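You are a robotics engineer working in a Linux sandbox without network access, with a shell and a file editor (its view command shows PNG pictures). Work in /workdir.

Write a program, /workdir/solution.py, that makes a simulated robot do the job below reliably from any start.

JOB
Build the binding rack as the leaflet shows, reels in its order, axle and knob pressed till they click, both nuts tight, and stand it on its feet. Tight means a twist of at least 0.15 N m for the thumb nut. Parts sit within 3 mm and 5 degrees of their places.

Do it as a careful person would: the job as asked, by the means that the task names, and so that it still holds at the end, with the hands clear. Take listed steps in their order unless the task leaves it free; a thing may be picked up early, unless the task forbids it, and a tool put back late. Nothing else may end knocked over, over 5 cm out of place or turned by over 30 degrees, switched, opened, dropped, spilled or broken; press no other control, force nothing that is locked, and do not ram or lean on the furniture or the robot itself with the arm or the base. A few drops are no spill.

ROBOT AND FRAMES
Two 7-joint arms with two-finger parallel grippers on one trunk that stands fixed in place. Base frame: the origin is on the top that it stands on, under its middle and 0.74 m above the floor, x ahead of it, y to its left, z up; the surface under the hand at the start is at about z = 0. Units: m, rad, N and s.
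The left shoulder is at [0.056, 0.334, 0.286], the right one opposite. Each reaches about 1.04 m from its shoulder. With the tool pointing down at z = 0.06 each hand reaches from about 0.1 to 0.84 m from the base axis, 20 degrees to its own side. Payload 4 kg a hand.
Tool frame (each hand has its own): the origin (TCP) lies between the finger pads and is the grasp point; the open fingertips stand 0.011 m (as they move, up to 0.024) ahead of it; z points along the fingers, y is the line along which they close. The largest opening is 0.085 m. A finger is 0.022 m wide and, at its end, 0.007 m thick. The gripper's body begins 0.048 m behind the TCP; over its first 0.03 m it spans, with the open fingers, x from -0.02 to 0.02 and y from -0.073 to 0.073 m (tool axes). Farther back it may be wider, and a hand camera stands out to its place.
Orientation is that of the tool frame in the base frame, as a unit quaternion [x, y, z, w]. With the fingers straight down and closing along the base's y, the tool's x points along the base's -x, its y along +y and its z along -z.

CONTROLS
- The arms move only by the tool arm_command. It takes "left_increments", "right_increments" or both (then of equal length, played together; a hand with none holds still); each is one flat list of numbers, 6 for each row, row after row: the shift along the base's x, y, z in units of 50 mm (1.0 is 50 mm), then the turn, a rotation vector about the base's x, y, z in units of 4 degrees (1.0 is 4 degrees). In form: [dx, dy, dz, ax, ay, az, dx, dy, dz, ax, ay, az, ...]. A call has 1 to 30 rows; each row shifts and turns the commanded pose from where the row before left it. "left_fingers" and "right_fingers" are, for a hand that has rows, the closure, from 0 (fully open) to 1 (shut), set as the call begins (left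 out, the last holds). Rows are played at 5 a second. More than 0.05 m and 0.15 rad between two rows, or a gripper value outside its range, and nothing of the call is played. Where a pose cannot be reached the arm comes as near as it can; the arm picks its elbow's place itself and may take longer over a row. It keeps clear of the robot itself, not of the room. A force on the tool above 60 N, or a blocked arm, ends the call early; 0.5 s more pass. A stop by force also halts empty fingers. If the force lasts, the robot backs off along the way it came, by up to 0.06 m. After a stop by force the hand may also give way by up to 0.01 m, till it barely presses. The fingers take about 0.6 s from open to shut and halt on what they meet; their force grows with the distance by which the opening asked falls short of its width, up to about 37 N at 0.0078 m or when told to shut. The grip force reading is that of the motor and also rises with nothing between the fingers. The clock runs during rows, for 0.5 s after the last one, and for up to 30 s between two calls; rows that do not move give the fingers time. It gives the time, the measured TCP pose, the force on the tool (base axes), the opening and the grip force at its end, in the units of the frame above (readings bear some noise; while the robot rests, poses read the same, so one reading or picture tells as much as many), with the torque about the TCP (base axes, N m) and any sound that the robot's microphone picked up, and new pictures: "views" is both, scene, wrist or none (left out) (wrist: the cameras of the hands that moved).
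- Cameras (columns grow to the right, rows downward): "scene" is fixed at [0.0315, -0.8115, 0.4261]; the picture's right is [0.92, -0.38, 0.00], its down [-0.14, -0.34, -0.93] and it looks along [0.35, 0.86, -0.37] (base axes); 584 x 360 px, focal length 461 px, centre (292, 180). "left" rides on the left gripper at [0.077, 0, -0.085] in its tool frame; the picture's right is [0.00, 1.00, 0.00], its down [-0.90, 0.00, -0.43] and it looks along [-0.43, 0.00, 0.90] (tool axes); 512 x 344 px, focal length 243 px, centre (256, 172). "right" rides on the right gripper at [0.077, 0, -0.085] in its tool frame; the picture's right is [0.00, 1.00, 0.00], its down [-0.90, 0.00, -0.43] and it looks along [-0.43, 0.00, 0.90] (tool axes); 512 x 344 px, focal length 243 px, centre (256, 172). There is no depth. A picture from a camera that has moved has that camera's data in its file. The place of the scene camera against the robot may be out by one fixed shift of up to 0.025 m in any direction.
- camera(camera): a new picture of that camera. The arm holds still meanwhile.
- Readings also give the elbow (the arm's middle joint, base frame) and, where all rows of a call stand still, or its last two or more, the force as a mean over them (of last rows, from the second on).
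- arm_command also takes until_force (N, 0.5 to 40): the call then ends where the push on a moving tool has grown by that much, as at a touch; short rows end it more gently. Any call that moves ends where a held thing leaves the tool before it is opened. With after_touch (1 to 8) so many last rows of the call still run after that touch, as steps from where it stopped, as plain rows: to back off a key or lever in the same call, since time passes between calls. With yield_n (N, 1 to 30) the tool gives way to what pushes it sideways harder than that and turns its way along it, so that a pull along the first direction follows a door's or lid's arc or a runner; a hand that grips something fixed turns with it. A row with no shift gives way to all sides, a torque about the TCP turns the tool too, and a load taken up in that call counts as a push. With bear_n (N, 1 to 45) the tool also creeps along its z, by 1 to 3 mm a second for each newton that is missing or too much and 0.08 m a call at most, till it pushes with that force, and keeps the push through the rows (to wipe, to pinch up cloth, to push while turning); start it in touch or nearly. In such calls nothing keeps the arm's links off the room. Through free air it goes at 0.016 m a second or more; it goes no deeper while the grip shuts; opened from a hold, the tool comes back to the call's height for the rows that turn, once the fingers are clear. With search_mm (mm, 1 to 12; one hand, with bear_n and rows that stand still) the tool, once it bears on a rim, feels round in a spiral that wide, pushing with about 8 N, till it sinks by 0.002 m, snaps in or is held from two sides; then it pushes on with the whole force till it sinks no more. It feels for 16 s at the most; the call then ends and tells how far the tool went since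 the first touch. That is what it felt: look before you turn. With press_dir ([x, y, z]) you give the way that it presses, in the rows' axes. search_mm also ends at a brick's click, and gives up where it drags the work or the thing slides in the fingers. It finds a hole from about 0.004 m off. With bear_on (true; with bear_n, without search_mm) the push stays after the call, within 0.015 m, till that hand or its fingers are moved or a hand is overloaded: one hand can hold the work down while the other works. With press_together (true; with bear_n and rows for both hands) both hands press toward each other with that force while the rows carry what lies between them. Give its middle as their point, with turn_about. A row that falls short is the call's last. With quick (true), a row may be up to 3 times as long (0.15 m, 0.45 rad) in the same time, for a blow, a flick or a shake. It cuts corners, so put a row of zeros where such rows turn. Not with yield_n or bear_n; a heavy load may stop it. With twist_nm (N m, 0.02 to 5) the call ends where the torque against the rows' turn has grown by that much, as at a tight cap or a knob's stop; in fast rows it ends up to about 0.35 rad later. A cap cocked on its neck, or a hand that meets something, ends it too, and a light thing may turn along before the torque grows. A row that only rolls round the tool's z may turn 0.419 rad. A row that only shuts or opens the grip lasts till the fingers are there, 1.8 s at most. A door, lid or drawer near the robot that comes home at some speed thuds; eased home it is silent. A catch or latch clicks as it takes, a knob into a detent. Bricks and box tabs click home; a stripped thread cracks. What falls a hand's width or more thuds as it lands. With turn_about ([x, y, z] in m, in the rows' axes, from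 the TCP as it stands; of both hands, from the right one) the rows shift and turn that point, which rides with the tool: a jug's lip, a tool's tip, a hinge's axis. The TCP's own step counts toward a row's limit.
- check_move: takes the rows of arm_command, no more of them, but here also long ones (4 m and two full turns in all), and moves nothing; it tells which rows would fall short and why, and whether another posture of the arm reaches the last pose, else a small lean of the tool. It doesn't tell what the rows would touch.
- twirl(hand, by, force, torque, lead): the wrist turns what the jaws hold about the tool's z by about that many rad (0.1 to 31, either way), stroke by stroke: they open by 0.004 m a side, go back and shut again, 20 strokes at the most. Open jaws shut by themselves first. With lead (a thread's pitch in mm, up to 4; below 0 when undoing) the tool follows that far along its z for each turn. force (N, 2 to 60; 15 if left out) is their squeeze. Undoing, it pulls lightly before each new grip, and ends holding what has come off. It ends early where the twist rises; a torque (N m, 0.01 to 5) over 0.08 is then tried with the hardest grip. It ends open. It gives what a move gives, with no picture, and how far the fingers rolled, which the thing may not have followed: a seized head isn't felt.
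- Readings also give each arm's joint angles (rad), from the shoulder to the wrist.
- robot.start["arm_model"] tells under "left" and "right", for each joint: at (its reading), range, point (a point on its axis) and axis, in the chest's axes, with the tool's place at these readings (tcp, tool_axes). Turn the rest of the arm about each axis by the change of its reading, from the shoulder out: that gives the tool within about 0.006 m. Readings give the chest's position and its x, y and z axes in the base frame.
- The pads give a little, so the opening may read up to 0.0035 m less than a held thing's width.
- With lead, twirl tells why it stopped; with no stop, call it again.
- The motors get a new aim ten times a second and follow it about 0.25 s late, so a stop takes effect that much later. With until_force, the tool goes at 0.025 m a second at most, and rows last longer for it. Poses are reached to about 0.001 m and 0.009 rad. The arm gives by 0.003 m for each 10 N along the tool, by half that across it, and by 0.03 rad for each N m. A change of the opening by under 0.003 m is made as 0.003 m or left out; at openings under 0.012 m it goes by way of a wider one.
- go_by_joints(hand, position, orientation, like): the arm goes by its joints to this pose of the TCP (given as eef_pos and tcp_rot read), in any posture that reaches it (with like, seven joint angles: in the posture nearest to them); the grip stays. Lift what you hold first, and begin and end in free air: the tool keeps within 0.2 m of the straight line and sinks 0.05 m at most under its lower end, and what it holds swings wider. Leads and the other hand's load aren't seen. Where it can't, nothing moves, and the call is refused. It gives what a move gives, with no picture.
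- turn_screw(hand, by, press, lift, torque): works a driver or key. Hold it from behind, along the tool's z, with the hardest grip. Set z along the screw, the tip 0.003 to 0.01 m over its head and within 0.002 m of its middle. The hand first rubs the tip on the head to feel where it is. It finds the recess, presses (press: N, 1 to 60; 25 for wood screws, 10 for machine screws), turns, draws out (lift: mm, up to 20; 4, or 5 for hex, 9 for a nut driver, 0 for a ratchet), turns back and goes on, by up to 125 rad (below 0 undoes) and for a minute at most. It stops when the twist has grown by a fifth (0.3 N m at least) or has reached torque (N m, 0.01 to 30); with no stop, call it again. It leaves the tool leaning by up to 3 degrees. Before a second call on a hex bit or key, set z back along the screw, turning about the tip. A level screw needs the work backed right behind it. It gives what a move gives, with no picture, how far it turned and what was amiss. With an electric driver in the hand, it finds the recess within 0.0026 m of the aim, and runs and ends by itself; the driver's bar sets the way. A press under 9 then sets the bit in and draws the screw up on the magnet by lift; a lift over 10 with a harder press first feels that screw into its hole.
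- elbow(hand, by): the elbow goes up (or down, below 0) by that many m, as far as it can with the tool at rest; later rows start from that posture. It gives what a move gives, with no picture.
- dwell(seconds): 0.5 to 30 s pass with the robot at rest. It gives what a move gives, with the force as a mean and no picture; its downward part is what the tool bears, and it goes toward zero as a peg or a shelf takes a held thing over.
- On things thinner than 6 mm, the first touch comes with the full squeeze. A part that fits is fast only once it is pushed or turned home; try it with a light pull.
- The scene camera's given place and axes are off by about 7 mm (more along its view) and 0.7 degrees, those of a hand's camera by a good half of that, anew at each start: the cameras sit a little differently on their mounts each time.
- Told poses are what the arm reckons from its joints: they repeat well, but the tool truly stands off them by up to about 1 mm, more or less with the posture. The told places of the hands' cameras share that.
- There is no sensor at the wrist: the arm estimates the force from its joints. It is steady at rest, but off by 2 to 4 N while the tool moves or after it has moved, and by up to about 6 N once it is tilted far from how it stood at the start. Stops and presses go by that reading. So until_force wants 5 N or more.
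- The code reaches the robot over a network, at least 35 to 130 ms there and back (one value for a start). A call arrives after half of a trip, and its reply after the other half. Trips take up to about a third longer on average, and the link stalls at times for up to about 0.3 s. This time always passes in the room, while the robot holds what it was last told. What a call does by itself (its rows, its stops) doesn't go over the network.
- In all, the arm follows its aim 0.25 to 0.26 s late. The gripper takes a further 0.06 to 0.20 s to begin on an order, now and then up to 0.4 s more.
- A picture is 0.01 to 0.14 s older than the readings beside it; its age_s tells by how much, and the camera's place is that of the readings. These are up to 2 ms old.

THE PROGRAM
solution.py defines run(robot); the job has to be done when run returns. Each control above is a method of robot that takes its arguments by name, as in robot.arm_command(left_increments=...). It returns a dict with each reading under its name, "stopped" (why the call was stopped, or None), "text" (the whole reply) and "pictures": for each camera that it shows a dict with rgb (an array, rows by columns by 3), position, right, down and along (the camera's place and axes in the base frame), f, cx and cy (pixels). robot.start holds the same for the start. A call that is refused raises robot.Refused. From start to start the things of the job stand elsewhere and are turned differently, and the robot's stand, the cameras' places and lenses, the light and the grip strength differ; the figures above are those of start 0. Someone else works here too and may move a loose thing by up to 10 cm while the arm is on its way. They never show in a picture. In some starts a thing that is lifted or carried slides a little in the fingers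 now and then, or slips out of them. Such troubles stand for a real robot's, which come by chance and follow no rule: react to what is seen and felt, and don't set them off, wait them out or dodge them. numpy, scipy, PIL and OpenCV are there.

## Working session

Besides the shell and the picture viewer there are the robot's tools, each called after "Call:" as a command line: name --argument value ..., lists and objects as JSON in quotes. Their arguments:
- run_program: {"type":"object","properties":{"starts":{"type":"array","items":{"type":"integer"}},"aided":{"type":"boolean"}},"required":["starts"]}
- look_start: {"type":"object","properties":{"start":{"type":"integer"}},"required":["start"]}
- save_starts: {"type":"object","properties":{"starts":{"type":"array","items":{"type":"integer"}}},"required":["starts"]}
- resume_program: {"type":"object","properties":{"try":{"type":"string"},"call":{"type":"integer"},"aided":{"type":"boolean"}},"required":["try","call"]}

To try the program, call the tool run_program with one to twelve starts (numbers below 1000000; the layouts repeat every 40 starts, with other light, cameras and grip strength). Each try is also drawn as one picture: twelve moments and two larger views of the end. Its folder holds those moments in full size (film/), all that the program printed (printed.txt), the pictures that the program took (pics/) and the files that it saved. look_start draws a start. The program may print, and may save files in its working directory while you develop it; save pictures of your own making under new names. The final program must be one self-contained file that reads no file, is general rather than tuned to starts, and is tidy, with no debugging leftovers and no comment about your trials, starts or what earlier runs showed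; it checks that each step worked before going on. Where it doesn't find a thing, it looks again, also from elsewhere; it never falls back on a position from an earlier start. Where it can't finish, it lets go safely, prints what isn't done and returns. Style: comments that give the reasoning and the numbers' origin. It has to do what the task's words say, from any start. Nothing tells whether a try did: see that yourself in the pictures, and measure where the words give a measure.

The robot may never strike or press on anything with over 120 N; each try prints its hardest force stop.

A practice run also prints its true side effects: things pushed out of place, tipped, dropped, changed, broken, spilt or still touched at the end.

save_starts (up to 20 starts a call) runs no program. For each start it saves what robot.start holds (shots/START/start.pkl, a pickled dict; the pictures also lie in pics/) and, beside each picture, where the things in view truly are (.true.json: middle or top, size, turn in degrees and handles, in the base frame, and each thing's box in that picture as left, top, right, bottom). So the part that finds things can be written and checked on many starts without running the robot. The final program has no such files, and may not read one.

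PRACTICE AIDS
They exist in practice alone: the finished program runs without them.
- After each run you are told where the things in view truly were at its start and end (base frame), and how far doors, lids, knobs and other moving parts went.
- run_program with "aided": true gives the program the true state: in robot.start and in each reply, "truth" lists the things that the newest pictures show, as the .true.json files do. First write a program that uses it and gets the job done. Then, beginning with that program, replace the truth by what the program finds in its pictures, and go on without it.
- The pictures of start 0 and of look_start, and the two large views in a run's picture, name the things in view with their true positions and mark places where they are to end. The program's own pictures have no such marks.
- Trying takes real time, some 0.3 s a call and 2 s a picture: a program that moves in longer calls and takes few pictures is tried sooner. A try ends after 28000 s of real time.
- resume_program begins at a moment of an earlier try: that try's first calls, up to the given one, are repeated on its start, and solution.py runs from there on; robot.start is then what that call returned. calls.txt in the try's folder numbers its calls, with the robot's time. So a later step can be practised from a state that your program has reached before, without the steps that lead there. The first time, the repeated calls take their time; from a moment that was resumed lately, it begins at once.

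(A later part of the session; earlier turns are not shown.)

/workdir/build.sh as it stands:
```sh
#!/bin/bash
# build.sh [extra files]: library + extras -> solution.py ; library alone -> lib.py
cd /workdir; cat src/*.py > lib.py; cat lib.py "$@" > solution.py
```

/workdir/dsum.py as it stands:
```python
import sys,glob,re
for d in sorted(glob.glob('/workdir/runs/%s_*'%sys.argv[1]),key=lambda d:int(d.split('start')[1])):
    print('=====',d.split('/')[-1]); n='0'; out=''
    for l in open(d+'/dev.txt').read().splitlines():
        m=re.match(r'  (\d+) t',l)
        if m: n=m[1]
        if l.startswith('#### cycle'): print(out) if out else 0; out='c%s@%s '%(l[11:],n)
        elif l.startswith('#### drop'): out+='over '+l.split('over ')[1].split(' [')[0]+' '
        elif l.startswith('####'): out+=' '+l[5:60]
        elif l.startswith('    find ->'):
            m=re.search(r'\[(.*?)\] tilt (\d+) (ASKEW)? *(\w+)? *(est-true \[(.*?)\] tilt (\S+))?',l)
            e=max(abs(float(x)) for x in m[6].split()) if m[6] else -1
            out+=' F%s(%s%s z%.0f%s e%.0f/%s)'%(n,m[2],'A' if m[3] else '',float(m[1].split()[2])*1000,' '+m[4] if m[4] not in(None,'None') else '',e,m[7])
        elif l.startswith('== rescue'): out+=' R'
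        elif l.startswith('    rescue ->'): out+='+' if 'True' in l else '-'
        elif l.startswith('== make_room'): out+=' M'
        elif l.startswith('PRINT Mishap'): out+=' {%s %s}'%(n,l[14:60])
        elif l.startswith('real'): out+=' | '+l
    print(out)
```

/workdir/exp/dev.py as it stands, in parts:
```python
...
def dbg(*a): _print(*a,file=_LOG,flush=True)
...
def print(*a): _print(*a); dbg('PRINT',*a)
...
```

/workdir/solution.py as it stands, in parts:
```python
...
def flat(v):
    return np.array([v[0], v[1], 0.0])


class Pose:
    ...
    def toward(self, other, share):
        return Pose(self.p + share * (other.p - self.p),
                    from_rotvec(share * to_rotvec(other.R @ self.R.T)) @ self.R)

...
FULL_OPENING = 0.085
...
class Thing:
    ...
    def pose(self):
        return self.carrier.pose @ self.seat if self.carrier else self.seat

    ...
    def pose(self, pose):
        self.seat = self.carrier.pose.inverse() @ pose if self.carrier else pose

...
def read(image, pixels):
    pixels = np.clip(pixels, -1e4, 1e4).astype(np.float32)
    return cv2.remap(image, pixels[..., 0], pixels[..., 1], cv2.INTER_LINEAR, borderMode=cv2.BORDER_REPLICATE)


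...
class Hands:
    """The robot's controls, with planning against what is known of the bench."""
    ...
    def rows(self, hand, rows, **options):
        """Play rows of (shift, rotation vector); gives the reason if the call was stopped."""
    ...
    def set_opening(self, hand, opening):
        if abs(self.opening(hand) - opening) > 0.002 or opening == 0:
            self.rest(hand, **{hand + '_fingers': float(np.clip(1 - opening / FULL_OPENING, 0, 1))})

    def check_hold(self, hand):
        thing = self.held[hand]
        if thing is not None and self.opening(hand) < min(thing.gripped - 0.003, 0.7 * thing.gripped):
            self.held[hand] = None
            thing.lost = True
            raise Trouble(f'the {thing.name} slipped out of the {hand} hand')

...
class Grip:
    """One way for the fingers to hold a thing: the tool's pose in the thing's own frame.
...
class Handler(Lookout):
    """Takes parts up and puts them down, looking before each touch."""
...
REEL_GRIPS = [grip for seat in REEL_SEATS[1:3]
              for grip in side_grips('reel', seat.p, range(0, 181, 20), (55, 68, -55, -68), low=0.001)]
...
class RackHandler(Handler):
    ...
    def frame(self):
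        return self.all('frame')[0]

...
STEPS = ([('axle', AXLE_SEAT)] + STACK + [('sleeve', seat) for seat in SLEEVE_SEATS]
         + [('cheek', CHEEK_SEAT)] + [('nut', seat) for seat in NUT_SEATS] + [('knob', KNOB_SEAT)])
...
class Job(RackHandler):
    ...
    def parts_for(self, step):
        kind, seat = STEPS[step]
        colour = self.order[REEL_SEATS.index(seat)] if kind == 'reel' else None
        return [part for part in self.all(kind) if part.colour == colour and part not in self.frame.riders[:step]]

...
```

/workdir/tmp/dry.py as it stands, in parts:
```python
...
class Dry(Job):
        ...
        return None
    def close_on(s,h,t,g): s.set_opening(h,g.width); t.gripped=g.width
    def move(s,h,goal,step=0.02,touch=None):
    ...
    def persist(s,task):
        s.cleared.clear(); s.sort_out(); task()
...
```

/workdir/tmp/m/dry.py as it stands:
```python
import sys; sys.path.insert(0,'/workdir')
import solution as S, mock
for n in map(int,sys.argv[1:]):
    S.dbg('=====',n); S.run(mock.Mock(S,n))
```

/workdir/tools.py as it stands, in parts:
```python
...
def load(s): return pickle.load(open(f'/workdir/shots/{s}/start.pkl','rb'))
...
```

```bash
cd /workdir; cat > exp/slip.py <<'EOF'

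# ---- experiment: real building with parts let go on purpose
_MODE={}
_P_SLIP=dict(axle=0.7,spacer=0.6,reel=0.6,sleeve=0.35,cheek=0.7,nut=0.7,knob=0.9); _LIMIT=3600; _SHORT=True
_take=Handler.take; _close=Handler.close_on
def _close2(self,hand,thing,grip,opening=0):
    _close(self,hand,thing,grip,opening); rng=_MODE.get('rng')
    if rng and thing.kind in _P_SLIP and thing.carrier is not self.frame:
        _MODE['phase']=None
        if not getattr(thing,'slipped',0) and self.done<len(STEPS) and thing in self.parts_for(self.done) and _MODE.get('step')!=self.done:
            _MODE['step']=self.done
            if rng.random()<_P_SLIP[thing.kind]: _MODE['phase']=rng.choice(['m0','m1','j','m2','m5'],p=[.2,.35,.25,.1,.1]); _MODE['m']=0
Handler.close_on=_close2
def _drop(self,hand):
    part=self.held[hand]; dbg('#### drop',part.name,'over',_MODE['phase'],part.middle); _MODE['phase']=None
    self.rows(hand,[[*flat(_MODE['rng'].normal(0,0.002*(part.pose.p[2]>0.23 or _MODE['m']==2),3)),0,0,0]]*2+[[0]*6]*2,**{hand+'_fingers':float(np.clip(1-(part.gripped+0.008)/FULL_OPENING,0,1))})
    self.set_opening(hand,0); self.check_hold(hand); dbg('#### still held')
_move=Hands.move; _mj=Hands.move_joints
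def _move2(self,hand,goal,step=0.02,touch=None):
    if _MODE.get('phase') and self.held[hand]:
        _MODE['m']+=1
        if _MODE['phase']=='m%d'%(_MODE['m']-1):
            ph=_MODE['phase']; _MODE['phase']=None
            if _move(self,hand,self.pose(hand).toward(goal,_MODE['rng'].uniform(0.2,1)),step,touch): return True
            _MODE['phase']=ph; _drop(self,hand)
    return _move(self,hand,goal,step,touch)
def _mj2(self,hand,q0,q1):
    if _MODE.get('phase')=='j' and self.held[hand]:
        _MODE['phase']=None; q=q0+_MODE['rng'].uniform(0.1,1)*(q1-q0); _mj(self,hand,q0,q); _MODE['phase']='j'; _drop(self,hand); q0=q
    return _mj(self,hand,q0,q1)
Hands.move=_move2; Hands.move_joints=_mj2
def _build(self):
    global STEPS,REEL_GRIPS
    seed=int(abs(self.frame.pose.p[0])*1e6); _MODE['rng']=np.random.default_rng(seed)
    mode='ABC'[int(abs(self.robot.start['left_eef_pos'][0])*1e4+0.5)%3] if _SHORT else 'A'
    if mode=='B': STEPS=STEPS[10:17]; REEL_GRIPS=[Grip('reel',0,(0,0,-1))]
    if mode=='C': STEPS=STEPS[:1]+STEPS[10:15]+STEPS[17:]
    dbg('#### mode',mode)
    self.persist(self.prepare)
    while self.done<len(STEPS) and _tm.time()-_T0<_LIMIT:
        dbg('#### cycle',self.done,STEPS[self.done][0]); self.persist(self.step); dbg('#### OK')
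    if not _SHORT: dbg('#### cycle stand'); self.persist(self.stand_up)
Job.build=_build
_so=Job.sort_out
def _so2(self):
    if _tm.time()-_T0>_LIMIT+700: raise KeyError('out of time')
    _so(self)
Job.sort_out=_so2
EOF
./py - <<'EOF'
from tools import *
for s in range(28): print(s,'ABC'[int(abs(load(s)['left_eef_pos'][0])*1e4+0.5)%3],end='; ')
EOF
sed -i 's/def close_on(s,h,t,g)/def close_on(s,h,t,g,o=0)/' tmp/dry.py; ./py tmp/dry.py 0 1003 | cut -c1-200; ./build.sh exp/dev.py exp/slip.py; cd tmp; python -c "
import ast,builtins,sys
src=open('../solution.py').read(); import symtable
t=symtable.symtable(src,'s','exec'); top={s.get_name() for s in t.get_symbols() if s.is_assigned() or s.is_imported() or s.is_namespace()}
def w(t):
    for s in t.get_symbols():
        if s.is_global() and s.get_name() not in top and not hasattr(builtins,s.get_name()): print('UNDEF',t.get_name(),s.get_name())
    for c in t.get_children(): w(c)
w(t)"
```

```text
0 A; 1 C; 2 C; 3 C; 4 B; 5 A; 6 C; 7 B; 8 C; 9 A; 10 C; 11 C; 12 A; 13 A; 14 C; 15 B; 16 B; 17 C; 18 C; 19 A; 20 B; 21 A; 22 A; 23 A; 24 B; 25 C; 26 B; 27 C; 0 OK cpu 40 t 515 ax:l0/0.3 sp:r38/0.2 re:r38/0.4 sp:r38/0.2 re:r38/0.2 sp:r38/0.3 re:r38/0.3 sp:r38/0.4 re:r38/0.4 sp:r38/0.5 sl:l38/0.3 sl:l38/0.1 sl:l38/0.1 sl:l38/0.1 ch:l25/0.2 nu:l0/0.5 RACK:l55
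1003 OK cpu 29 t 543 ax:l0/0.2 sp:l38/0.8 re:l38/0.5 sp:l38/0.9 re:l38/1.3 sp:l38/1.0 re:l38/0.9 sp:l38/1.1 re:l38/0.9 sp:r0/0.4 sl:l38/0.2 sl:l38/0.4 sl:l0/0.2 sl:l0/0.1 ch:l25/0.6 nu:l0/0.7 RACK:l55
```

Call:
run_program --starts '[5,13,19,21,15,16,20,24,17,18,25,27]' --aided true

```text
start 5: the program ran to its end; ended at 1798 s after 890 calls; force stops 0; side effects: none; picture: runs/029_start5/film.png
truly, at the start (base frame, m): rack frame middle [0.293, -0.08, 0.107], turned -180.0 degrees; spacer ring middle [0.315, -0.192, 0.005], turned -72.0 degrees; binding reel middle [0.359, -0.405, 0.015], turned 13.0 degrees; spacer ring middle [0.402, -0.093, 0.005], turned -153.0 degrees; binding reel middle [0.217, -0.397, 0.015], turned 131.0 degrees; spacer ring middle [0.284, -0.315, 0.005], turned -153.0 degrees; binding reel middle [0.153, -0.281, 0.015], turned -83.0 degrees; spacer ring middle [0.273, -0.246, 0.005], turned -163.0 degrees; binding reel middle [0.385, -0.224, 0.015], turned 21.0 degrees; spacer ring middle [0.301, -0.526, 0.005], turned 168.0 degrees; rail sleeve middle [0.442, 0.262, 0.06], turned -96.0 degrees; rail sleeve middle [0.437, 0.212, 0.06], turned -96.0 degrees; rail sleeve middle [0.431, 0.163, 0.06], turned -96.0 degrees; rail sleeve middle [0.426, 0.113, 0.06], turned -96.0 degrees; end cheek middle [0.126, 0.188, 0.007], turned -155.0 degrees; reel axle middle [0.447, 0.315, 0.11], turned -96.0 degrees
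truly, at the end (base frame, m): rack frame middle [0.291, -0.077, 0.107], turned 179.0 degrees; spacer ring middle [0.29, -0.109, 0.102], turned -87.0 degrees; binding reel middle [0.29, -0.109, 0.042], turned -2.0 degrees; spacer ring middle [0.402, -0.093, 0.005], turned -153.0 degrees; binding reel middle [0.29, -0.11, 0.082], turned 89.0 degrees; spacer ring middle [0.202, -0.239, 0.011], turned 42.0 degrees; binding reel middle [0.336, -0.143, 0.015], turned -133.0 degrees; binding reel middle [0.385, -0.232, 0.015], turned 31.0 degrees; rail sleeve middle [0.442, 0.262, 0.06], turned -96.0 degrees; rail sleeve middle [0.437, 0.212, 0.06], turned -96.0 degrees; rail sleeve middle [0.431, 0.163, 0.06], turned -96.0 degrees; rail sleeve middle [0.426, 0.113, 0.06], turned -96.0 degrees; end cheek middle [0.126, 0.188, 0.007], turned -155.0 degrees; reel axle middle [0.291, -0.11, 0.108], turned -151.0 degrees; thumb nut middle [0.129, -0.025, 0.007], turned 48.0 degrees; thumb nut middle [0.29, 0.231, 0.007], turned -174.0 degrees
Mishap: the spacer slipped out of the right hand
Mishap: the red reel slipped out of the right hand
Mishap: the spacer slipped out of the right hand
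Mishap: the spacer slipped out of the right hand
Mishap: the teal reel slipped out of the right hand
Mishap: the teal reel is nowhere to be seen
Mishap: the teal reel is nowhere to be seen
Mishap: the teal reel is nowhere to be seen
Mishap: the teal reel is nowhere to be seen
Mishap: the teal reel is nowhere to be seen
Mishap: the teal reel is nowhere to be seen
Mishap: the teal reel is nowhere to be seen
Mishap: the teal reel is nowhere to be seen
Mishap: the teal reel is nowhere to be seen
Stopped: that did not get better with more tries. Not done: reel, spacer, reel, spacer, sleeve, sleeve, sleeve, sleeve, cheek, nut, nut, knob, standing the rack up

start 13: the program ran to its end; ended at 818 s after 391 calls; force stops 0; side effects: none; picture: runs/029_start13/film.png
truly, at the start (base frame, m): rack frame middle [0.346, -0.121, 0.107], turned -103.0 degrees; spacer ring middle [0.354, -0.248, 0.005], turned -49.0 degrees; binding reel middle [0.301, -0.416, 0.015], turned 139.0 degrees; spacer ring middle [0.136, -0.242, 0.005], turned 175.0 degrees; binding reel middle [0.218, -0.561, 0.015], turned 101.0 degrees; binding reel middle [0.019, -0.433, 0.015], turned -56.0 degrees; spacer ring middle [0.191, -0.136, 0.005], turned -174.0 degrees; spacer ring middle [0.4, -0.506, 0.005], turned 33.0 degrees; rail sleeve middle [0.422, 0.2, 0.06], turned -95.0 degrees; rail sleeve middle [0.418, 0.15, 0.06], turned -95.0 degrees; rail sleeve middle [0.414, 0.1, 0.06], turned -95.0 degrees; rail sleeve middle [0.41, 0.05, 0.06], turned -95.0 degrees; end cheek middle [0.214, 0.131, 0.007], turned 28.0 degrees; reel axle middle [0.426, 0.253, 0.11], turned -95.0 degrees; thumb nut middle [0.488, 0.145, 0.007], turned -91.0 degrees; axle knob middle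 [0.467, -0.457, 0.01], turned 177.0 degrees
truly, at the end (base frame, m): rack frame middle [0.346, -0.121, 0.107], turned -104.0 degrees; spacer ring middle [0.201, 0.25, 0.005], turned -80.0 degrees; binding reel middle [0.301, -0.416, 0.015], turned 139.0 degrees; spacer ring middle [0.136, -0.242, 0.005], turned 175.0 degrees; binding reel middle [0.218, -0.561, 0.015], turned 101.0 degrees; spacer ring middle [0.24, 0.35, 0.005], turned -53.0 degrees; binding reel middle [0.019, -0.433, 0.015], turned -56.0 degrees; spacer ring middle [0.201, 0.299, 0.005], turned 37.0 degrees; binding reel middle [0.135, -0.057, 0.015], turned 117.0 degrees; spacer ring middle [0.4, -0.506, 0.005], turned 33.0 degrees; rail sleeve middle [0.412, 0.203, 0.06], turned -72.0 degrees; rail sleeve middle [0.411, 0.154, 0.06], turned -91.0 degrees; rail sleeve middle [0.409, 0.104, 0.06], turned -91.0 degrees; rail sleeve middle [0.408, 0.054, 0.06], turned -91.0 degrees; end cheek middle [0.201, 0.101, 0.007], turned 135.0 degrees; reel axle middle [0.393, 0.23, 0.021], turned 61.0 degrees
Mishap: the left hand fell short of its goal
Mishap: the axle does not come to rest in its place
Mishap: the axle does not come to rest in its place
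Mishap: the axle does not come to rest in its place
Mishap: the axle is no longer where it was
Mishap: the hands cannot get at the axle as they need to
Mishap: the hands cannot get at the axle as they need to
Stopped: that did not get better with more tries. Not done: axle, spacer, reel, spacer, reel, spacer, reel, spacer, reel, spacer, sleeve, sleeve, sleeve, sleeve, cheek, nut, nut, knob, standing the rack up

start 19: the program ran to its end; ended at 780 s after 316 calls; force stops 0; side effects: none; picture: runs/029_start19/film.png
truly, at the start (base frame, m): rack frame middle [0.361, 0.115, 0.107], turned -100.0 degrees; spacer ring middle [0.487, 0.167, 0.005], turned 115.0 degrees; binding reel middle [0.338, -0.291, 0.015], turned 88.0 degrees; spacer ring middle [0.28, -0.209, 0.005], turned -43.0 degrees; binding reel middle [0.494, -0.322, 0.015], turned 65.0 degrees; spacer ring middle [0.271, -0.089, 0.005], turned -37.0 degrees; binding reel middle [0.09, -0.114, 0.015], turned -11.0 degrees; spacer ring middle [0.183, -0.112, 0.005], turned 101.0 degrees; binding reel middle [0.373, -0.023, 0.015], turned 28.0 degrees; spacer ring middle [0.45, -0.206, 0.005], turned 70.0 degrees; rail sleeve middle [0.478, 0.414, 0.06], turned -89.0 degrees; rail sleeve middle [0.48, 0.364, 0.06], turned -89.0 degrees; rail sleeve middle [0.481, 0.314, 0.06], turned -89.0 degrees; rail sleeve middle [0.482, 0.264, 0.06], turned -89.0 degrees; end cheek middle [0.169, 0.055, 0.007], turned 4.0 degrees; reel axle middle [0.477, 0.467, 0.11], turned -89.0 degrees
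truly, at the end (base frame, m): rack frame middle [0.361, 0.115, 0.107], turned -100.0 degrees; spacer ring middle [0.361, -0.151, 0.005], turned 69.0 degrees; binding reel middle [0.338, -0.291, 0.015], turned 88.0 degrees; spacer ring middle [0.28, -0.209, 0.005], turned -43.0 degrees; binding reel middle [0.494, -0.322, 0.015], turned 65.0 degrees; spacer ring middle [0.322, -0.149, 0.005], turned -113.0 degrees; binding reel middle [0.09, -0.114, 0.015], turned -11.0 degrees; spacer ring middle [0.2, -0.101, 0.005], turned 82.0 degrees; binding reel middle [0.24, -0.151, 0.015], turned -47.0 degrees; spacer ring middle [0.45, -0.206, 0.005], turned 70.0 degrees; rail sleeve middle [0.49, 0.414, 0.06], turned -64.0 degrees; rail sleeve middle [0.487, 0.364, 0.06], turned -93.0 degrees; rail sleeve middle [0.484, 0.314, 0.06], turned -96.0 degrees; rail sleeve middle [0.481, 0.265, 0.06], turned -94.0 degrees; end cheek middle [0.241, 0.3, 0.007], turned 45.0 degrees; reel axle middle [0.251, 0.425, 0.007], turned 20.0 degrees
Mishap: the axle slipped out of the left hand
Mishap: the axle cannot be taken as its seat requires
Mishap: the hands cannot get at the axle as they need to
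Mishap: the hands cannot get at the axle as they need to
Stopped: that did not get better with more tries. Not done: axle, spacer, reel, spacer, reel, spacer, reel, spacer, reel, spacer, sleeve, sleeve, sleeve, sleeve, cheek, nut, nut, knob, standing the rack up

start 21: the program ran to its end; ended at 1303 s after 617 calls; force stops 0; side effects: br axle was dropped, not set down; picture: runs/029_start21/film.png
truly, at the start (base frame, m): rack frame middle [0.342, 0.157, 0.107], turned -139.0 degrees; spacer ring middle [0.462, -0.23, 0.005], turned -171.0 degrees; binding reel middle [0.313, -0.034, 0.015], turned -93.0 degrees; spacer ring middle [0.187, -0.161, 0.005], turned -37.0 degrees; binding reel middle [0.124, 0.067, 0.015], turned 175.0 degrees; spacer ring middle [0.454, -0.099, 0.005], turned -52.0 degrees; binding reel middle [0.382, -0.13, 0.015], turned -76.0 degrees; spacer ring middle [0.467, 0.219, 0.005], turned -7.0 degrees; binding reel middle [0.335, -0.281, 0.015], turned 88.0 degrees; spacer ring middle [0.482, -0.162, 0.005], turned 148.0 degrees; rail sleeve middle [0.436, 0.447, 0.06], turned -85.0 degrees; rail sleeve middle [0.44, 0.398, 0.06], turned -85.0 degrees; rail sleeve middle [0.444, 0.348, 0.06], turned -85.0 degrees; rail sleeve middle [0.448, 0.298, 0.06], turned -85.0 degrees; end cheek middle [0.181, 0.478, 0.007], turned 179.0 degrees; reel axle middle [0.432, 0.5, 0.11], turned -85.0 degrees
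truly, at the end (base frame, m): rack frame middle [0.342, 0.157, 0.107], turned -139.0 degrees; spacer ring middle [0.319, -0.1, 0.005], turned -68.0 degrees; binding reel middle [0.321, -0.199, 0.015], turned -62.0 degrees; spacer ring middle [0.187, -0.161, 0.005], turned -37.0 degrees; binding reel middle [0.2, -0.3, 0.015], turned 161.0 degrees; spacer ring middle [0.28, -0.1, 0.005], turned 38.0 degrees; binding reel middle [0.4, -0.151, 0.015], turned -76.0 degrees; spacer ring middle [0.2, -0.051, 0.005], turned -67.0 degrees; binding reel middle [0.335, -0.281, 0.015], turned 88.0 degrees; spacer ring middle [0.28, -0.149, 0.005], turned -130.0 degrees; rail sleeve middle [0.434, 0.447, 0.06], turned -85.0 degrees; rail sleeve middle [0.44, 0.397, 0.06], turned -83.0 degrees; rail sleeve middle [0.444, 0.348, 0.06], turned -85.0 degrees; rail sleeve middle [0.448, 0.298, 0.06], turned -85.0 degrees; end cheek middle [0.181, 0.478, 0.007], turned 179.0 degrees; reel axle middle [0.319, 0.049, 0.007], turned 119.0 degrees
Mishap: the axle slipped out of the left hand
Mishap: the axle slipped out of the left hand
Mishap: the fingers did not close on the axle
Mishap: the fingers did not close on the axle
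Mishap: the fingers did not close on the axle
Mishap: the axle is no longer where it was
Mishap: the axle is no longer where it was
Mishap: the axle cannot be taken as its seat requires
Mishap: the hands cannot get at the axle as they need to
Stopped: that did not get better with more tries. Not done: axle, spacer, reel, spacer, reel, spacer, reel, spacer, reel, spacer, sleeve, sleeve, sleeve, sleeve, cheek, nut, nut, knob, standing the rack up

start 15: the program ran to its end; ended at 953 s after 579 calls; force stops 0; side effects: none; picture: runs/029_start15/film.png
truly, at the start (base frame, m): rack frame middle [0.386, 0.061, 0.107], turned 63.0 degrees; spacer ring middle [0.37, -0.2, 0.005], turned -72.0 degrees; spacer ring middle [0.45, -0.321, 0.005], turned -3.0 degrees; binding reel middle [0.519, -0.361, 0.015], turned 176.0 degrees; spacer ring middle [0.308, -0.158, 0.005], turned 105.0 degrees; binding reel middle [0.229, 0.069, 0.015], turned 142.0 degrees; spacer ring middle [0.186, -0.142, 0.005], turned -144.0 degrees; binding reel middle [0.471, -0.181, 0.015], turned 82.0 degrees; spacer ring middle [0.49, -0.246, 0.005], turned 162.0 degrees; rail sleeve middle [0.475, 0.367, 0.06], turned -90.0 degrees; rail sleeve middle [0.475, 0.317, 0.06], turned -90.0 degrees; rail sleeve middle [0.475, 0.267, 0.06], turned -90.0 degrees; rail sleeve middle [0.475, 0.217, 0.06], turned -90.0 degrees; end cheek middle [0.337, 0.327, 0.007], turned -52.0 degrees; reel axle middle [0.475, 0.42, 0.11], turned -90.0 degrees; thumb nut middle [0.566, 0.243, 0.007], turned 114.0 degrees
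truly, at the end (base frame, m): rack frame middle [0.384, 0.07, 0.107], turned 61.0 degrees; spacer ring middle [0.37, -0.2, 0.005], turned -72.0 degrees; binding reel middle [0.096, 0.014, 0.015], turned 106.0 degrees; spacer ring middle [0.45, -0.321, 0.005], turned -3.0 degrees; binding reel middle [0.519, -0.361, 0.015], turned 176.0 degrees; spacer ring middle [0.308, -0.158, 0.005], turned 105.0 degrees; binding reel middle [0.229, 0.069, 0.015], turned 142.0 degrees; spacer ring middle [0.186, -0.142, 0.005], turned -144.0 degrees; binding reel middle [0.471, -0.181, 0.015], turned 82.0 degrees; spacer ring middle [0.49, -0.246, 0.005], turned 162.0 degrees; rail sleeve middle [0.445, 0.095, 0.145], turned -158.0 degrees; rail sleeve middle [0.394, 0.004, 0.145], turned -150.0 degrees; rail sleeve middle [0.445, 0.095, 0.058], turned -133.0 degrees; rail sleeve middle [0.395, 0.004, 0.058], turned -114.0 degrees; end cheek middle [0.384, 0.069, 0.195], turned 61.0 degrees; reel axle middle [0.474, 0.419, 0.11], turned -90.0 degrees
Mishap: the sleeve slipped out of the left hand
Mishap: the cheek slipped out of the left hand
Mishap: the nut slipped out of the left hand
Mishap: the nut slipped out of the left hand
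The rack is built and stands on its feet.

start 16: the program ran to its end; ended at 1343 s after 769 calls; force stops 0; side effects: none; picture: runs/029_start16/film.png
truly, at the start (base frame, m): rack frame middle [0.381, 0.053, 0.107], turned -91.0 degrees; spacer ring middle [0.296, 0.225, 0.005], turned 37.0 degrees; binding reel middle [0.33, -0.318, 0.015], turned -100.0 degrees; spacer ring middle [0.24, -0.184, 0.005], turned -138.0 degrees; binding reel middle [0.237, -0.049, 0.015], turned 155.0 degrees; spacer ring middle [0.349, 0.209, 0.005], turned -93.0 degrees; binding reel middle [0.415, -0.433, 0.015], turned -10.0 degrees; spacer ring middle [0.165, -0.095, 0.005], turned -113.0 degrees; binding reel middle [0.098, -0.185, 0.015], turned -51.0 degrees; spacer ring middle [0.316, -0.177, 0.005], turned 156.0 degrees; rail sleeve middle [0.502, 0.383, 0.06], turned -63.0 degrees; rail sleeve middle [0.525, 0.339, 0.06], turned -63.0 degrees; rail sleeve middle [0.547, 0.294, 0.06], turned -63.0 degrees; rail sleeve middle [0.57, 0.25, 0.06], turned -63.0 degrees; end cheek middle [0.158, 0.084, 0.007], turned -172.0 degrees; reel axle middle [0.478, 0.43, 0.11], turned -63.0 degrees
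truly, at the end (base frame, m): rack frame middle [0.383, 0.049, 0.107], turned -101.0 degrees; spacer ring middle [0.296, 0.225, 0.005], turned 37.0 degrees; binding reel middle [0.33, -0.318, 0.015], turned -100.0 degrees; spacer ring middle [0.24, -0.184, 0.005], turned -138.0 degrees; binding reel middle [0.237, -0.049, 0.015], turned 155.0 degrees; spacer ring middle [0.349, 0.209, 0.005], turned -93.0 degrees; binding reel middle [0.415, -0.433, 0.015], turned -10.0 degrees; spacer ring middle [0.165, -0.095, 0.005], turned -113.0 degrees; binding reel middle [0.098, -0.185, 0.015], turned -51.0 degrees; spacer ring middle [0.316, -0.177, 0.005], turned 156.0 degrees; rail sleeve middle [0.333, 0.006, 0.058], turned -115.0 degrees; rail sleeve middle [0.353, 0.108, 0.145], turned 118.0 degrees; rail sleeve middle [0.333, 0.006, 0.145], turned 180.0 degrees; rail sleeve middle [0.354, 0.107, 0.058], turned -101.0 degrees; end cheek middle [0.383, 0.049, 0.195], turned -101.0 degrees; reel axle middle [0.478, 0.43, 0.11], turned -63.0 degrees
Mishap: the sleeve slipped out of the left hand
Mishap: the sleeve slipped out of the left hand
Mishap: the sleeve slipped out of the left hand
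Mishap: the cheek slipped out of the right hand
Mishap: the nut slipped out of the left hand
The rack is built and stands on its feet.

start 20: the program ran to its end; ended at 925 s after 555 calls; force stops 0; side effects: none; picture: runs/029_start20/film.png
truly, at the start (base frame, m): rack frame middle [0.39, 0.017, 0.107], turned 122.0 degrees; spacer ring middle [0.328, -0.154, 0.005], turned -69.0 degrees; binding reel middle [0.262, -0.341, 0.015], turned 163.0 degrees; spacer ring middle [0.45, -0.137, 0.005], turned -24.0 degrees; binding reel middle [0.344, -0.278, 0.015], turned -177.0 degrees; binding reel middle [0.475, -0.417, 0.015], turned 48.0 degrees; spacer ring middle [0.358, -0.38, 0.005], turned 97.0 degrees; rail sleeve middle [0.526, 0.325, 0.06], turned -97.0 degrees; rail sleeve middle [0.519, 0.275, 0.06], turned -97.0 degrees; rail sleeve middle [0.513, 0.226, 0.06], turned -97.0 degrees; rail sleeve middle [0.506, 0.176, 0.06], turned -97.0 degrees; end cheek middle [0.266, 0.245, 0.007], turned 123.0 degrees; reel axle middle [0.532, 0.377, 0.11], turned -97.0 degrees; thumb nut middle [0.349, 0.468, 0.007], turned 40.0 degrees; axle knob middle [0.151, -0.298, 0.01], turned 176.0 degrees; rail holder middle [0.519, 0.278, 0.02], turned -97.0 degrees
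truly, at the end (base frame, m): rack frame middle [0.384, 0.02, 0.107], turned 118.0 degrees; spacer ring middle [0.328, -0.154, 0.005], turned -69.0 degrees; binding reel middle [0.262, -0.341, 0.015], turned 163.0 degrees; spacer ring middle [0.45, -0.137, 0.005], turned -24.0 degrees; binding reel middle [0.344, -0.278, 0.015], turned -177.0 degrees; spacer ring middle [0.27, -0.05, 0.005], turned 167.0 degrees; binding reel middle [0.475, -0.417, 0.015], turned 48.0 degrees; spacer ring middle [0.167, -0.075, 0.005], turned 163.0 degrees; binding reel middle [0.221, 0.026, 0.015], turned -32.0 degrees; spacer ring middle [0.358, -0.38, 0.005], turned 97.0 degrees; rail sleeve middle [0.396, 0.085, 0.145], turned -56.0 degrees; rail sleeve middle [0.444, -0.006, 0.058], turned -151.0 degrees; rail sleeve middle [0.396, 0.085, 0.058], turned -135.0 degrees; rail sleeve middle [0.445, -0.007, 0.145], turned -112.0 degrees; end cheek middle [0.385, 0.02, 0.195], turned 118.0 degrees; reel axle middle [0.533, 0.377, 0.11], turned -97.0 degrees
Mishap: the sleeve slipped out of the left hand
Mishap: the cheek slipped out of the left hand
Mishap: the nut slipped out of the left hand
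The rack is built and stands on its feet.

start 24: the program ran to its end; ended at 1152 s after 670 calls; force stops 0; side effects: none; picture: runs/029_start24/film.png
truly, at the start (base frame, m): rack frame middle [0.401, 0.046, 0.107], turned 101.0 degrees; binding reel middle [0.239, -0.381, 0.015], turned -125.0 degrees; spacer ring middle [0.435, -0.201, 0.005], turned -96.0 degrees; binding reel middle [0.339, -0.238, 0.015], turned -89.0 degrees; spacer ring middle [0.252, 0.013, 0.005], turned 19.0 degrees; binding reel middle [0.394, -0.441, 0.015], turned -76.0 degrees; spacer ring middle [0.362, -0.155, 0.005], turned 136.0 degrees; binding reel middle [0.18, -0.196, 0.015], turned 68.0 degrees; spacer ring middle [0.368, -0.073, 0.005], turned -104.0 degrees; rail sleeve middle [0.445, 0.38, 0.06], turned -69.0 degrees; rail sleeve middle [0.463, 0.333, 0.06], turned -69.0 degrees; rail sleeve middle [0.48, 0.286, 0.06], turned -69.0 degrees; rail sleeve middle [0.498, 0.24, 0.06], turned -69.0 degrees; end cheek middle [0.217, 0.146, 0.007], turned -54.0 degrees; reel axle middle [0.426, 0.429, 0.11], turned -69.0 degrees; thumb nut middle [0.339, 0.271, 0.007], turned 80.0 degrees
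truly, at the end (base frame, m): rack frame middle [0.395, 0.045, 0.107], turned 94.0 degrees; spacer ring middle [0.139, -0.036, 0.005], turned 109.0 degrees; binding reel middle [0.239, -0.381, 0.015], turned -125.0 degrees; spacer ring middle [0.435, -0.201, 0.005], turned -96.0 degrees; binding reel middle [0.339, -0.238, 0.015], turned -89.0 degrees; spacer ring middle [0.252, 0.013, 0.005], turned 19.0 degrees; binding reel middle [0.394, -0.441, 0.015], turned -76.0 degrees; spacer ring middle [0.362, -0.155, 0.005], turned 136.0 degrees; binding reel middle [0.18, -0.196, 0.015], turned 68.0 degrees; spacer ring middle [0.368, -0.073, 0.005], turned -104.0 degrees; rail sleeve middle [0.432, 0.099, 0.145], turned -142.0 degrees; rail sleeve middle [0.44, -0.005, 0.145], turned -131.0 degrees; rail sleeve middle [0.432, 0.099, 0.058], turned -94.0 degrees; rail sleeve middle [0.44, -0.005, 0.058], turned -124.0 degrees; end cheek middle [0.395, 0.044, 0.195], turned 95.0 degrees; reel axle middle [0.426, 0.429, 0.11], turned -69.0 degrees
Mishap: the sleeve slipped out of the left hand
Mishap: the cheek slipped out of the left hand
Mishap: the nut slipped out of the left hand
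Mishap: the nut slipped out of the left hand
The rack is built and stands on its feet.

start 17: the program ran to its end; ended at 1147 s after 580 calls; force stops 0; side effects: none; picture: runs/029_start17/film.png
truly, at the start (base frame, m): rack frame middle [0.376, -0.141, 0.107], turned -22.0 degrees; spacer ring middle [0.415, -0.28, 0.005], turned 93.0 degrees; binding reel middle [0.209, -0.377, 0.015], turned 108.0 degrees; spacer ring middle [0.295, -0.558, 0.005], turned -96.0 degrees; binding reel middle [0.301, -0.282, 0.015], turned 116.0 degrees; spacer ring middle [0.191, -0.283, 0.005], turned 170.0 degrees; binding reel middle [0.382, -0.5, 0.015], turned 50.0 degrees; spacer ring middle [0.295, -0.36, 0.005], turned -173.0 degrees; binding reel middle [0.153, -0.205, 0.015], turned -169.0 degrees; spacer ring middle [0.427, -0.402, 0.005], turned 122.0 degrees; rail sleeve middle [0.463, 0.162, 0.06], turned -78.0 degrees; rail sleeve middle [0.474, 0.113, 0.06], turned -78.0 degrees; rail sleeve middle [0.484, 0.064, 0.06], turned -78.0 degrees; rail sleeve middle [0.495, 0.015, 0.06], turned -78.0 degrees; end cheek middle [0.066, 0.183, 0.007], turned 107.0 degrees; reel axle middle [0.452, 0.214, 0.11], turned -78.0 degrees
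truly, at the end (base frame, m): rack frame middle [0.374, -0.14, 0.107], turned -21.0 degrees; spacer ring middle [0.2, 0.1, 0.005], turned 159.0 degrees; binding reel middle [0.209, -0.377, 0.015], turned 108.0 degrees; spacer ring middle [0.295, -0.558, 0.005], turned -96.0 degrees; binding reel middle [0.24, 0.149, 0.015], turned 68.0 degrees; spacer ring middle [0.196, 0.253, 0.005], turned 138.0 degrees; binding reel middle [0.382, -0.5, 0.015], turned 50.0 degrees; spacer ring middle [0.201, 0.2, 0.005], turned 172.0 degrees; binding reel middle [0.096, -0.226, 0.015], turned -170.0 degrees; spacer ring middle [0.427, -0.402, 0.005], turned 122.0 degrees; rail sleeve middle [0.464, 0.162, 0.06], turned -78.0 degrees; rail sleeve middle [0.474, 0.113, 0.06], turned -78.0 degrees; rail sleeve middle [0.485, 0.065, 0.06], turned -78.0 degrees; rail sleeve middle [0.496, 0.016, 0.06], turned -78.0 degrees; end cheek middle [0.066, 0.183, 0.007], turned 107.0 degrees; reel axle middle [0.442, -0.183, 0.014], turned 69.0 degrees
Mishap: the axle slipped out of the left hand
Mishap: the fingers did not close on the axle
Mishap: the right arm found no way back
Mishap: the axle does not come to rest in its place
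Mishap: the axle did not click
Mishap: the fingers did not close on the axle
Mishap: the purple reel is no longer where it was
Mishap: the hands cannot get at the axle as they need to
Stopped: that did not get better with more tries. Not done: axle, sleeve, sleeve, sleeve, sleeve, cheek, knob, standing the rack up

start 18: the program ran to its end; ended at 906 s after 366 calls; force stops 0; side effects: none; picture: runs/029_start18/film.png
truly, at the start (base frame, m): rack frame middle [0.221, 0.046, 0.107], turned 8.0 degrees; spacer ring middle [0.226, 0.157, 0.005], turned -60.0 degrees; binding reel middle [0.296, -0.267, 0.015], turned 162.0 degrees; spacer ring middle [0.368, 0.052, 0.005], turned -2.0 degrees; binding reel middle [0.149, -0.209, 0.015], turned -58.0 degrees; spacer ring middle [0.407, -0.267, 0.005], turned -136.0 degrees; binding reel middle [0.369, -0.088, 0.015], turned 76.0 degrees; spacer ring middle [0.224, -0.059, 0.005], turned 87.0 degrees; binding reel middle [0.488, -0.34, 0.015], turned 63.0 degrees; spacer ring middle [0.233, -0.166, 0.005], turned 99.0 degrees; rail sleeve middle [0.46, 0.42, 0.06], turned -103.0 degrees; rail sleeve middle [0.449, 0.372, 0.06], turned -103.0 degrees; rail sleeve middle [0.438, 0.323, 0.06], turned -103.0 degrees; rail sleeve middle [0.426, 0.274, 0.06], turned -103.0 degrees; end cheek middle [0.244, 0.299, 0.007], turned -171.0 degrees; reel axle middle [0.472, 0.472, 0.11], turned -103.0 degrees
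truly, at the end (base frame, m): rack frame middle [0.221, 0.046, 0.107], turned 8.0 degrees; spacer ring middle [0.48, -0.051, 0.005], turned -69.0 degrees; binding reel middle [0.296, -0.267, 0.015], turned 162.0 degrees; spacer ring middle [0.439, -0.1, 0.005], turned 66.0 degrees; binding reel middle [0.201, -0.25, 0.015], turned -59.0 degrees; spacer ring middle [0.407, -0.267, 0.005], turned -136.0 degrees; binding reel middle [0.4, -0.15, 0.015], turned 121.0 degrees; spacer ring middle [0.48, 0.049, 0.005], turned 132.0 degrees; binding reel middle [0.488, -0.34, 0.015], turned 63.0 degrees; spacer ring middle [0.48, -0.151, 0.005], turned 158.0 degrees; rail sleeve middle [0.46, 0.42, 0.06], turned -111.0 degrees; rail sleeve middle [0.449, 0.371, 0.06], turned -103.0 degrees; rail sleeve middle [0.437, 0.323, 0.06], turned -103.0 degrees; rail sleeve middle [0.426, 0.274, 0.06], turned -103.0 degrees; end cheek middle [0.24, 0.3, 0.007], turned 45.0 degrees; reel axle middle [0.508, 0.538, 0.016], turned 173.0 degrees
Mishap: the axle slipped out of the left hand
Mishap: the nut is no longer where it was
Mishap: the axle cannot be taken as its seat requires
Mishap: the hands cannot get at the axle as they need to
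Mishap: the hands cannot get at the axle as they need to
Stopped: that did not get better with more tries. Not done: axle, sleeve, sleeve, sleeve, sleeve, cheek, knob, standing the rack up

start 25: the program ran to its end; ended at 1145 s after 565 calls; force stops 3, the hardest at 81 N; side effects: none; picture: runs/029_start25/film.png
truly, at the start (base frame, m): rack frame middle [0.356, -0.011, 0.107], turned -89.0 degrees; spacer ring middle [0.405, -0.357, 0.005], turned 111.0 degrees; binding reel middle [0.242, -0.026, 0.015], turned -178.0 degrees; spacer ring middle [0.581, 0.169, 0.005], turned -172.0 degrees; binding reel middle [0.321, -0.221, 0.015], turned -142.0 degrees; spacer ring middle [0.376, -0.129, 0.005], turned -71.0 degrees; binding reel middle [0.117, -0.08, 0.015], turned -155.0 degrees; spacer ring middle [0.207, -0.27, 0.005], turned -140.0 degrees; binding reel middle [0.319, -0.36, 0.015], turned 144.0 degrees; spacer ring middle [0.201, -0.429, 0.005], turned 136.0 degrees; rail sleeve middle [0.461, 0.264, 0.06], turned -92.0 degrees; rail sleeve middle [0.46, 0.214, 0.06], turned -92.0 degrees; rail sleeve middle [0.458, 0.164, 0.06], turned -92.0 degrees; rail sleeve middle [0.457, 0.114, 0.06], turned -92.0 degrees; end cheek middle [0.311, 0.179, 0.007], turned 68.0 degrees; reel axle middle [0.463, 0.317, 0.11], turned -92.0 degrees
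truly, at the end (base frame, m): rack frame middle [0.356, -0.011, 0.107], turned -89.0 degrees; spacer ring middle [0.405, -0.357, 0.005], turned 111.0 degrees; binding reel middle [0.44, -0.249, 0.015], turned -178.0 degrees; spacer ring middle [0.141, 0.166, 0.005], turned 30.0 degrees; binding reel middle [0.321, -0.221, 0.015], turned -142.0 degrees; spacer ring middle [0.199, 0.05, 0.005], turned 157.0 degrees; binding reel middle [0.117, -0.08, 0.015], turned -155.0 degrees; spacer ring middle [0.207, -0.27, 0.005], turned -140.0 degrees; binding reel middle [0.319, -0.36, 0.015], turned 144.0 degrees; spacer ring middle [0.201, -0.429, 0.005], turned 136.0 degrees; rail sleeve middle [0.187, 0.325, 0.06], turned 8.0 degrees; rail sleeve middle [0.237, 0.331, 0.06], turned -46.0 degrees; rail sleeve middle [0.288, 0.336, 0.06], turned -41.0 degrees; rail sleeve middle [0.336, 0.343, 0.06], turned 11.0 degrees; end cheek middle [0.258, 0.128, 0.007], turned 101.0 degrees; reel axle middle [0.135, 0.318, 0.11], turned 22.0 degrees
Mishap: the axle slipped out of the left hand
Mishap: the left arm was stopped (left hand): the force on the tool passed its limit at 74 N (the readings are from after the stop); the commanded pose is now the measured one
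Mishap: the spacer does not come to rest in its place
Mishap: the left arm was stopped (left hand): the force on the tool passed its limit at 81 N (the readings are from after the stop); the commanded pose is now the measured one
Mishap: the left hand fell short of its goal
Mishap: the spacer does not come to rest in its place
Mishap: the spacer slipped out of the left hand
Mishap: the left arm was stopped (left hand): the force on the tool passed its limit at 81 N (the readings are from after the stop); the commanded pose is now the measured one
Mishap: the knob does not come to rest in its place
Mishap: the knob does not come to rest in its place
Stopped: that did not get better with more tries. Not done: axle, sleeve, sleeve, sleeve, sleeve, cheek, knob, standing the rack up

start 27: the program ran to its end; ended at 1180 s after 503 calls; force stops 0; side effects: none; picture: runs/029_start27/film.png
truly, at the start (base frame, m): rack frame middle [0.316, 0.159, 0.107], turned 109.0 degrees; spacer ring middle [0.096, 0.027, 0.005], turned 33.0 degrees; binding reel middle [0.469, -0.267, 0.015], turned -164.0 degrees; spacer ring middle [0.489, -0.076, 0.005], turned -130.0 degrees; binding reel middle [0.343, -0.082, 0.015], turned 58.0 degrees; spacer ring middle [0.452, 0.105, 0.005], turned -47.0 degrees; binding reel middle [0.092, -0.154, 0.015], turned 33.0 degrees; spacer ring middle [0.41, 0.001, 0.005], turned -50.0 degrees; binding reel middle [0.232, -0.283, 0.015], turned -168.0 degrees; spacer ring middle [0.248, 0.019, 0.005], turned 67.0 degrees; rail sleeve middle [0.459, 0.325, 0.06], turned -82.0 degrees; rail sleeve middle [0.466, 0.275, 0.06], turned -82.0 degrees; rail sleeve middle [0.473, 0.226, 0.06], turned -82.0 degrees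; rail sleeve middle [0.48, 0.176, 0.06], turned -82.0 degrees; end cheek middle [0.258, 0.385, 0.007], turned 84.0 degrees; reel axle middle [0.451, 0.377, 0.11], turned -82.0 degrees
truly, at the end (base frame, m): rack frame middle [0.316, 0.159, 0.107], turned 109.0 degrees; spacer ring middle [0.359, -0.099, 0.005], turned -7.0 degrees; binding reel middle [0.469, -0.267, 0.015], turned -164.0 degrees; spacer ring middle [0.48, -0.1, 0.005], turned -143.0 degrees; binding reel middle [0.361, -0.299, 0.015], turned 58.0 degrees; spacer ring middle [0.201, -0.099, 0.005], turned -83.0 degrees; binding reel middle [0.092, -0.154, 0.015], turned 33.0 degrees; spacer ring middle [0.28, -0.15, 0.005], turned -8.0 degrees; binding reel middle [0.232, -0.283, 0.015], turned -168.0 degrees; spacer ring middle [0.32, -0.2, 0.005], turned 142.0 degrees; rail sleeve middle [0.458, 0.325, 0.06], turned -82.0 degrees; rail sleeve middle [0.465, 0.275, 0.06], turned -82.0 degrees; rail sleeve middle [0.473, 0.227, 0.06], turned -73.0 degrees; rail sleeve middle [0.478, 0.176, 0.06], turned -102.0 degrees; end cheek middle [0.2, -0.201, 0.007], turned -90.0 degrees; reel axle middle [0.479, 0.197, 0.026], turned -140.0 degrees
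Mishap: the axle slipped out of the left hand
Mishap: the axle cannot be taken as its seat requires
Mishap: the axle cannot be taken as its seat requires
Mishap: the hands cannot get at the axle as they need to
Mishap: the hands cannot get at the axle as they need to
Stopped: that did not get better with more tries. Not done: axle, sleeve, sleeve, sleeve, sleeve, cheek, knob, standing the rack up
```

```bash
cd /workdir; python dsum.py 029 | cut -c1-700; grep -h "wrench -> True" runs/029*/dev.txt
```

```text
===== 029_start5
 mode A
c0 axle@23  OK
c1 spacer@58 over m2  {86 the spacer slipped out of the right hand} F98(0 z5 e1/0) OK
c2 reel@127 over m2  {147 the red reel slipped out of the right hand} F159(0 z15 e1/180) M R F209(0 z15 e-1/None)+ OK
c3 spacer@243 over m5  {268 the spacer slipped out of the right hand} F279(0 z62 frame e1/0) OK
c4 reel@279 over m0  still held OK
c5 spacer@318 over m1  {336 the spacer slipped out of the right hand} F346(90 z12 e1/90) OK
c6 reel@374 over j  {393 the teal reel slipped out of the right hand} {446 the teal reel is nowhere to be seen} {513 the teal reel is nowhere to be seen} {567 the teal reel is nowhere to be seen} {622 the teal reel is nowhere to be seen} {678 the teal reel is nowhere to be seen} {722 the teal reel is nowhere to be seen} {777 the teal reel is nowhere to be seen} {833 the teal reel is nowhere to be seen} {887 the teal reel is nowhere to be seen} | real 1901 s, cpu 252 s
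===== 029_start13
 mode A
c0 axle@25 over m1  still held {50 the left hand fell short of its goal} {68 the axle does not come to rest in its place} {112 the axle does not come to rest in its place} {160 the axle does not come to rest in its place} {176 the axle is no longer where it was} F196(0 z8 e-1/None) F223(90 z7 e48/90) M R- M R- M R- {277 the hands cannot get at the axle as they need } F286(0 z7 e0/0) F307(90 z7 e90/90) M R- M R- M R- M R- {390 the hands cannot get at the axle as they need } | real 1367 s, cpu 270 s
===== 029_start15
 mode B
c0 sleeve@22 over m0  {40 the sleeve slipped out of the left hand} F51(0 z60 holder e0/0) OK
c1 sleeve@92  OK
c2 sleeve@119  OK
c3 sleeve@148  OK
c4 cheek@178  {193 the cheek slipped out of the left hand} F201(0 z7 e1/0) OK
c5 nut@234 over m1  {255 the nut slipped out of the left hand} F265(0 z6 e-1/None) OK
c6 nut@396  {410 the nut slipped out of the left hand} F429(0 z6 e-1/None) OK | real 1280 s, cpu 29 s
===== 029_start16
 mode B
c0 sleeve@22 over m1  {41 the sleeve slipped out of the left hand} F51(90 z9 e1/90) OK
c1 sleeve@79 over m2  {98 the sleeve slipped out of the left hand} F124(90 z9 e0/90) OK
c2 sleeve@157  M Rover m0  {172 the sleeve slipped out of the left hand} F183(90 z9 e0/90) M R F226(90 z9 e0/90)+ OK
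c3 sleeve@264  M R F315(0 z44 e1/180)+ OK
c4 cheek@349 over m2  {373 the cheek slipped out of the right hand} F432(0 z203 frame e4/8) OK
c5 nut@469  OK
c6 nut@595 over m1  {611 the nut slipped out of the left hand} F633(0 z6 e-1/None) OK | real 1832 s, cpu 88 s
===== 029_start17
 mode C
c0 axle@24 over m2  {48 the axle slipped out of the left hand} F69(83A z21 e3/97) R {83 the fingers did not close on the axle} {87 the right arm found no way back} F104(90 z7 e3/91) M R F161(90 z7 e1/91)+ {215 the axle does not come to rest in its place} {287 the axle did not click} F307(96A z18 e4/95) R {325 the fingers did not close on the axle} F374(90 z7 e341/95) M R- M R- M R- M R- {476 the purple reel is no longer where it was} F489(0 z15 e1/0) M R- M R- M R- M R- {578 the hands cannot get at the axle as they need } | real 1825 s, cpu 411 s
===== 029_start18
 mode C
c0 axle@23 over m1  {42 the axle slipped out of the left hand} F61(90 z7 e174/96) M R- M R- M R- {129 the nut is no longer where it was} F144(0 z6 e-1/None) M R- M R- M R- M R- M R- {279 the axle cannot be taken as its seat requires} M R- M R- M R- {334 the hands cannot get at the axle as they need } F345(0 z7 e1/0) F363(90 z7 e136/96) M R- {363 the hands cannot get at the axle as they need } | real 1991 s, cpu 633 s
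===== 029_start19
 mode A
c0 axle@22 over m0  {40 the axle slipped out of the left hand} F60(90 z7 e266/91) M R- M R- M R- M R- M R- {207 the axle cannot be taken as its seat requires} M R- M R- M R- M R- {286 the hands cannot get at the axle as they need } F295(0 z7 e1/0) F313(90 z7 e266/91) M R- {313 the hands cannot get at the axle as they need } | real 1498 s, cpu 348 s
===== 029_start20
 mode B
c0 sleeve@22  OK
c1 sleeve@53 over m1  {70 the sleeve slipped out of the left hand} F81(90 z9 e1/90) OK
c2 sleeve@112  OK
c3 sleeve@138  OK
c4 cheek@180 over m1  {196 the cheek slipped out of the left hand} F206(0 z7 e1/0) OK
c5 nut@239  OK
c6 nut@381 over m1  {403 the nut slipped out of the left hand} F416(0 z6 e-1/None) OK | real 1278 s, cpu 28 s
===== 029_start21
 mode A
c0 axle@22 over j  {42 the axle slipped out of the left hand} F59(90 z7 e2/91) M R {76 the axle slipped out of the left hand} F94(90 z7 e2/91) M R {110 the fingers did not close on the axle} F130(90 z7 e2/91) M R {144 the fingers did not close on the axle} F164(90 z7 e2/91) M R {178 the fingers did not close on the axle} F198(90 z7 e2/91) M R F248(90 z7 e1/91)+ {255 the axle is no longer where it was} F303(90 z7 e2/91) {310 the axle is no longer where it was} F387(90 z7 e342/91) M R- M R- M R- M R- M R- {536 the axle cannot be taken as its seat requires} M R- M R- M R- M R- {615 the hands cannot get at the axle as they need } | real 1947 s, cpu 439 s
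===== 029_start24
 mode B
c0 sleeve@22  OK
c1 sleeve@54  OK
c2 sleeve@88  OK
c3 sleeve@117 over j  {133 the sleeve slipped out of the left hand} F141(180 z44 e1/0) M R F179(180 z44 e1/0)+ M R F217(180 z44 e0/0)+ M R F253(0 z44 e1/0)+ OK
c4 cheek@282 over m1  {301 the cheek slipped out of the left hand} F311(0 z7 e0/0) OK
c5 nut@342 over m1  {359 the nut slipped out of the left hand} F369(90 z13 e-1/None) OK
c6 nut@510 over m0  {527 the nut slipped out of the left hand} F537(90 z13 e-1/None) OK | real 2071 s, cpu 195 s
===== 029_start25
 mode C
c0 axle@23 over m1  {44 the axle slipped out of the left hand} F63(90 z7 e103/0) M R- M R- M R- {136 the left arm was stopped (left hand): the forc} F159(0 z5 e0/0) M R- {195 the spacer does not come to rest in its place} F225(0 z5 e0/0) M R- {246 the left arm was stopped (left hand): the forc} F272(0 z5 e1/0) M R- {302 the left hand fell short of its goal} F330(0 z5 e1/0) M R- {367 the spacer does not come to rest in its place} {370 the spacer slipped out of the left hand} F379(0 z5 e0/0) M R- {397 the left arm was stopped (left hand): the forc} F430(0 z10 e-1/None) M R- {469 the knob does not come to rest in its place} F497(0 z10 e-1/None) M R- {534 the knob does not come to rest in its pl
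===== 029_start27
 mode C
c0 axle@22 over j  {42 the axle slipped out of the left hand} F159(90 z7 e100/0) M R- M R- M R- M R- M R- {301 the axle cannot be taken as its seat requires} M R- M R- M R- M R- M R- {442 the axle cannot be taken as its seat requires} M R- {442 the hands cannot get at the axle as they need } F452(0 z7 e1/0) F500(90 z7 e171/86) M R- {500 the hands cannot get at the axle as they need } | real 2846 s, cpu 1185 s
    wrench -> True turns 6.15 cpu 0
    wrench -> True turns 6.21 cpu 0
    wrench -> True turns 6.17 cpu 0
    wrench -> True turns 6.21 cpu 0
    wrench -> True turns 6.24 cpu 0
    wrench -> True turns 6.11 cpu 0
    wrench -> True turns 6.24 cpu 0
    wrench -> True turns 6.18 cpu 0
```

```bash
cd /workdir; python - <<'EOF'
import glob,re
tot={}
for f in sorted(glob.glob('runs/*/dev.txt')):
    k=0; inj=False; out=[]
    for l in open(f):
        if l.startswith('== take'): k+=1; inj=False; kind=l.split()[2]; kind='reel' if kind in('red','teal','yellow','purple') else kind; tot[kind]=tot.get(kind,0)+1
        if l.startswith('#### drop'): inj=True
        if 'slipped' in l and l.startswith(('PRINT','####')) and not inj: out.append('%d:%s'%(k,kind))
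    if out: print(f,k,out)
print(tot,sum(tot.values()))
EOF
```

```text
runs/025_start3/dev.txt 22 ['4:reel', '10:spacer', '18:cheek']
runs/025_start4/dev.txt 11 ['8:spacer', '10:reel']
runs/026_start7/dev.txt 7 ['1:sleeve']
runs/026_start8/dev.txt 9 ['2:sleeve', '6:nut', '7:nut']
runs/028_start3/dev.txt 27 ['2:spacer']
runs/029_start15/dev.txt 11 ['6:cheek', '10:nut']
runs/029_start21/dev.txt 16 ['2:axle']
runs/029_start25/dev.txt 11 ['8:spacer']
{'axle': 69, 'spacer': 346, 'reel': 143, 'sleeve': 172, 'cheek': 51, 'nut': 120, 'knob': 81} 982
```

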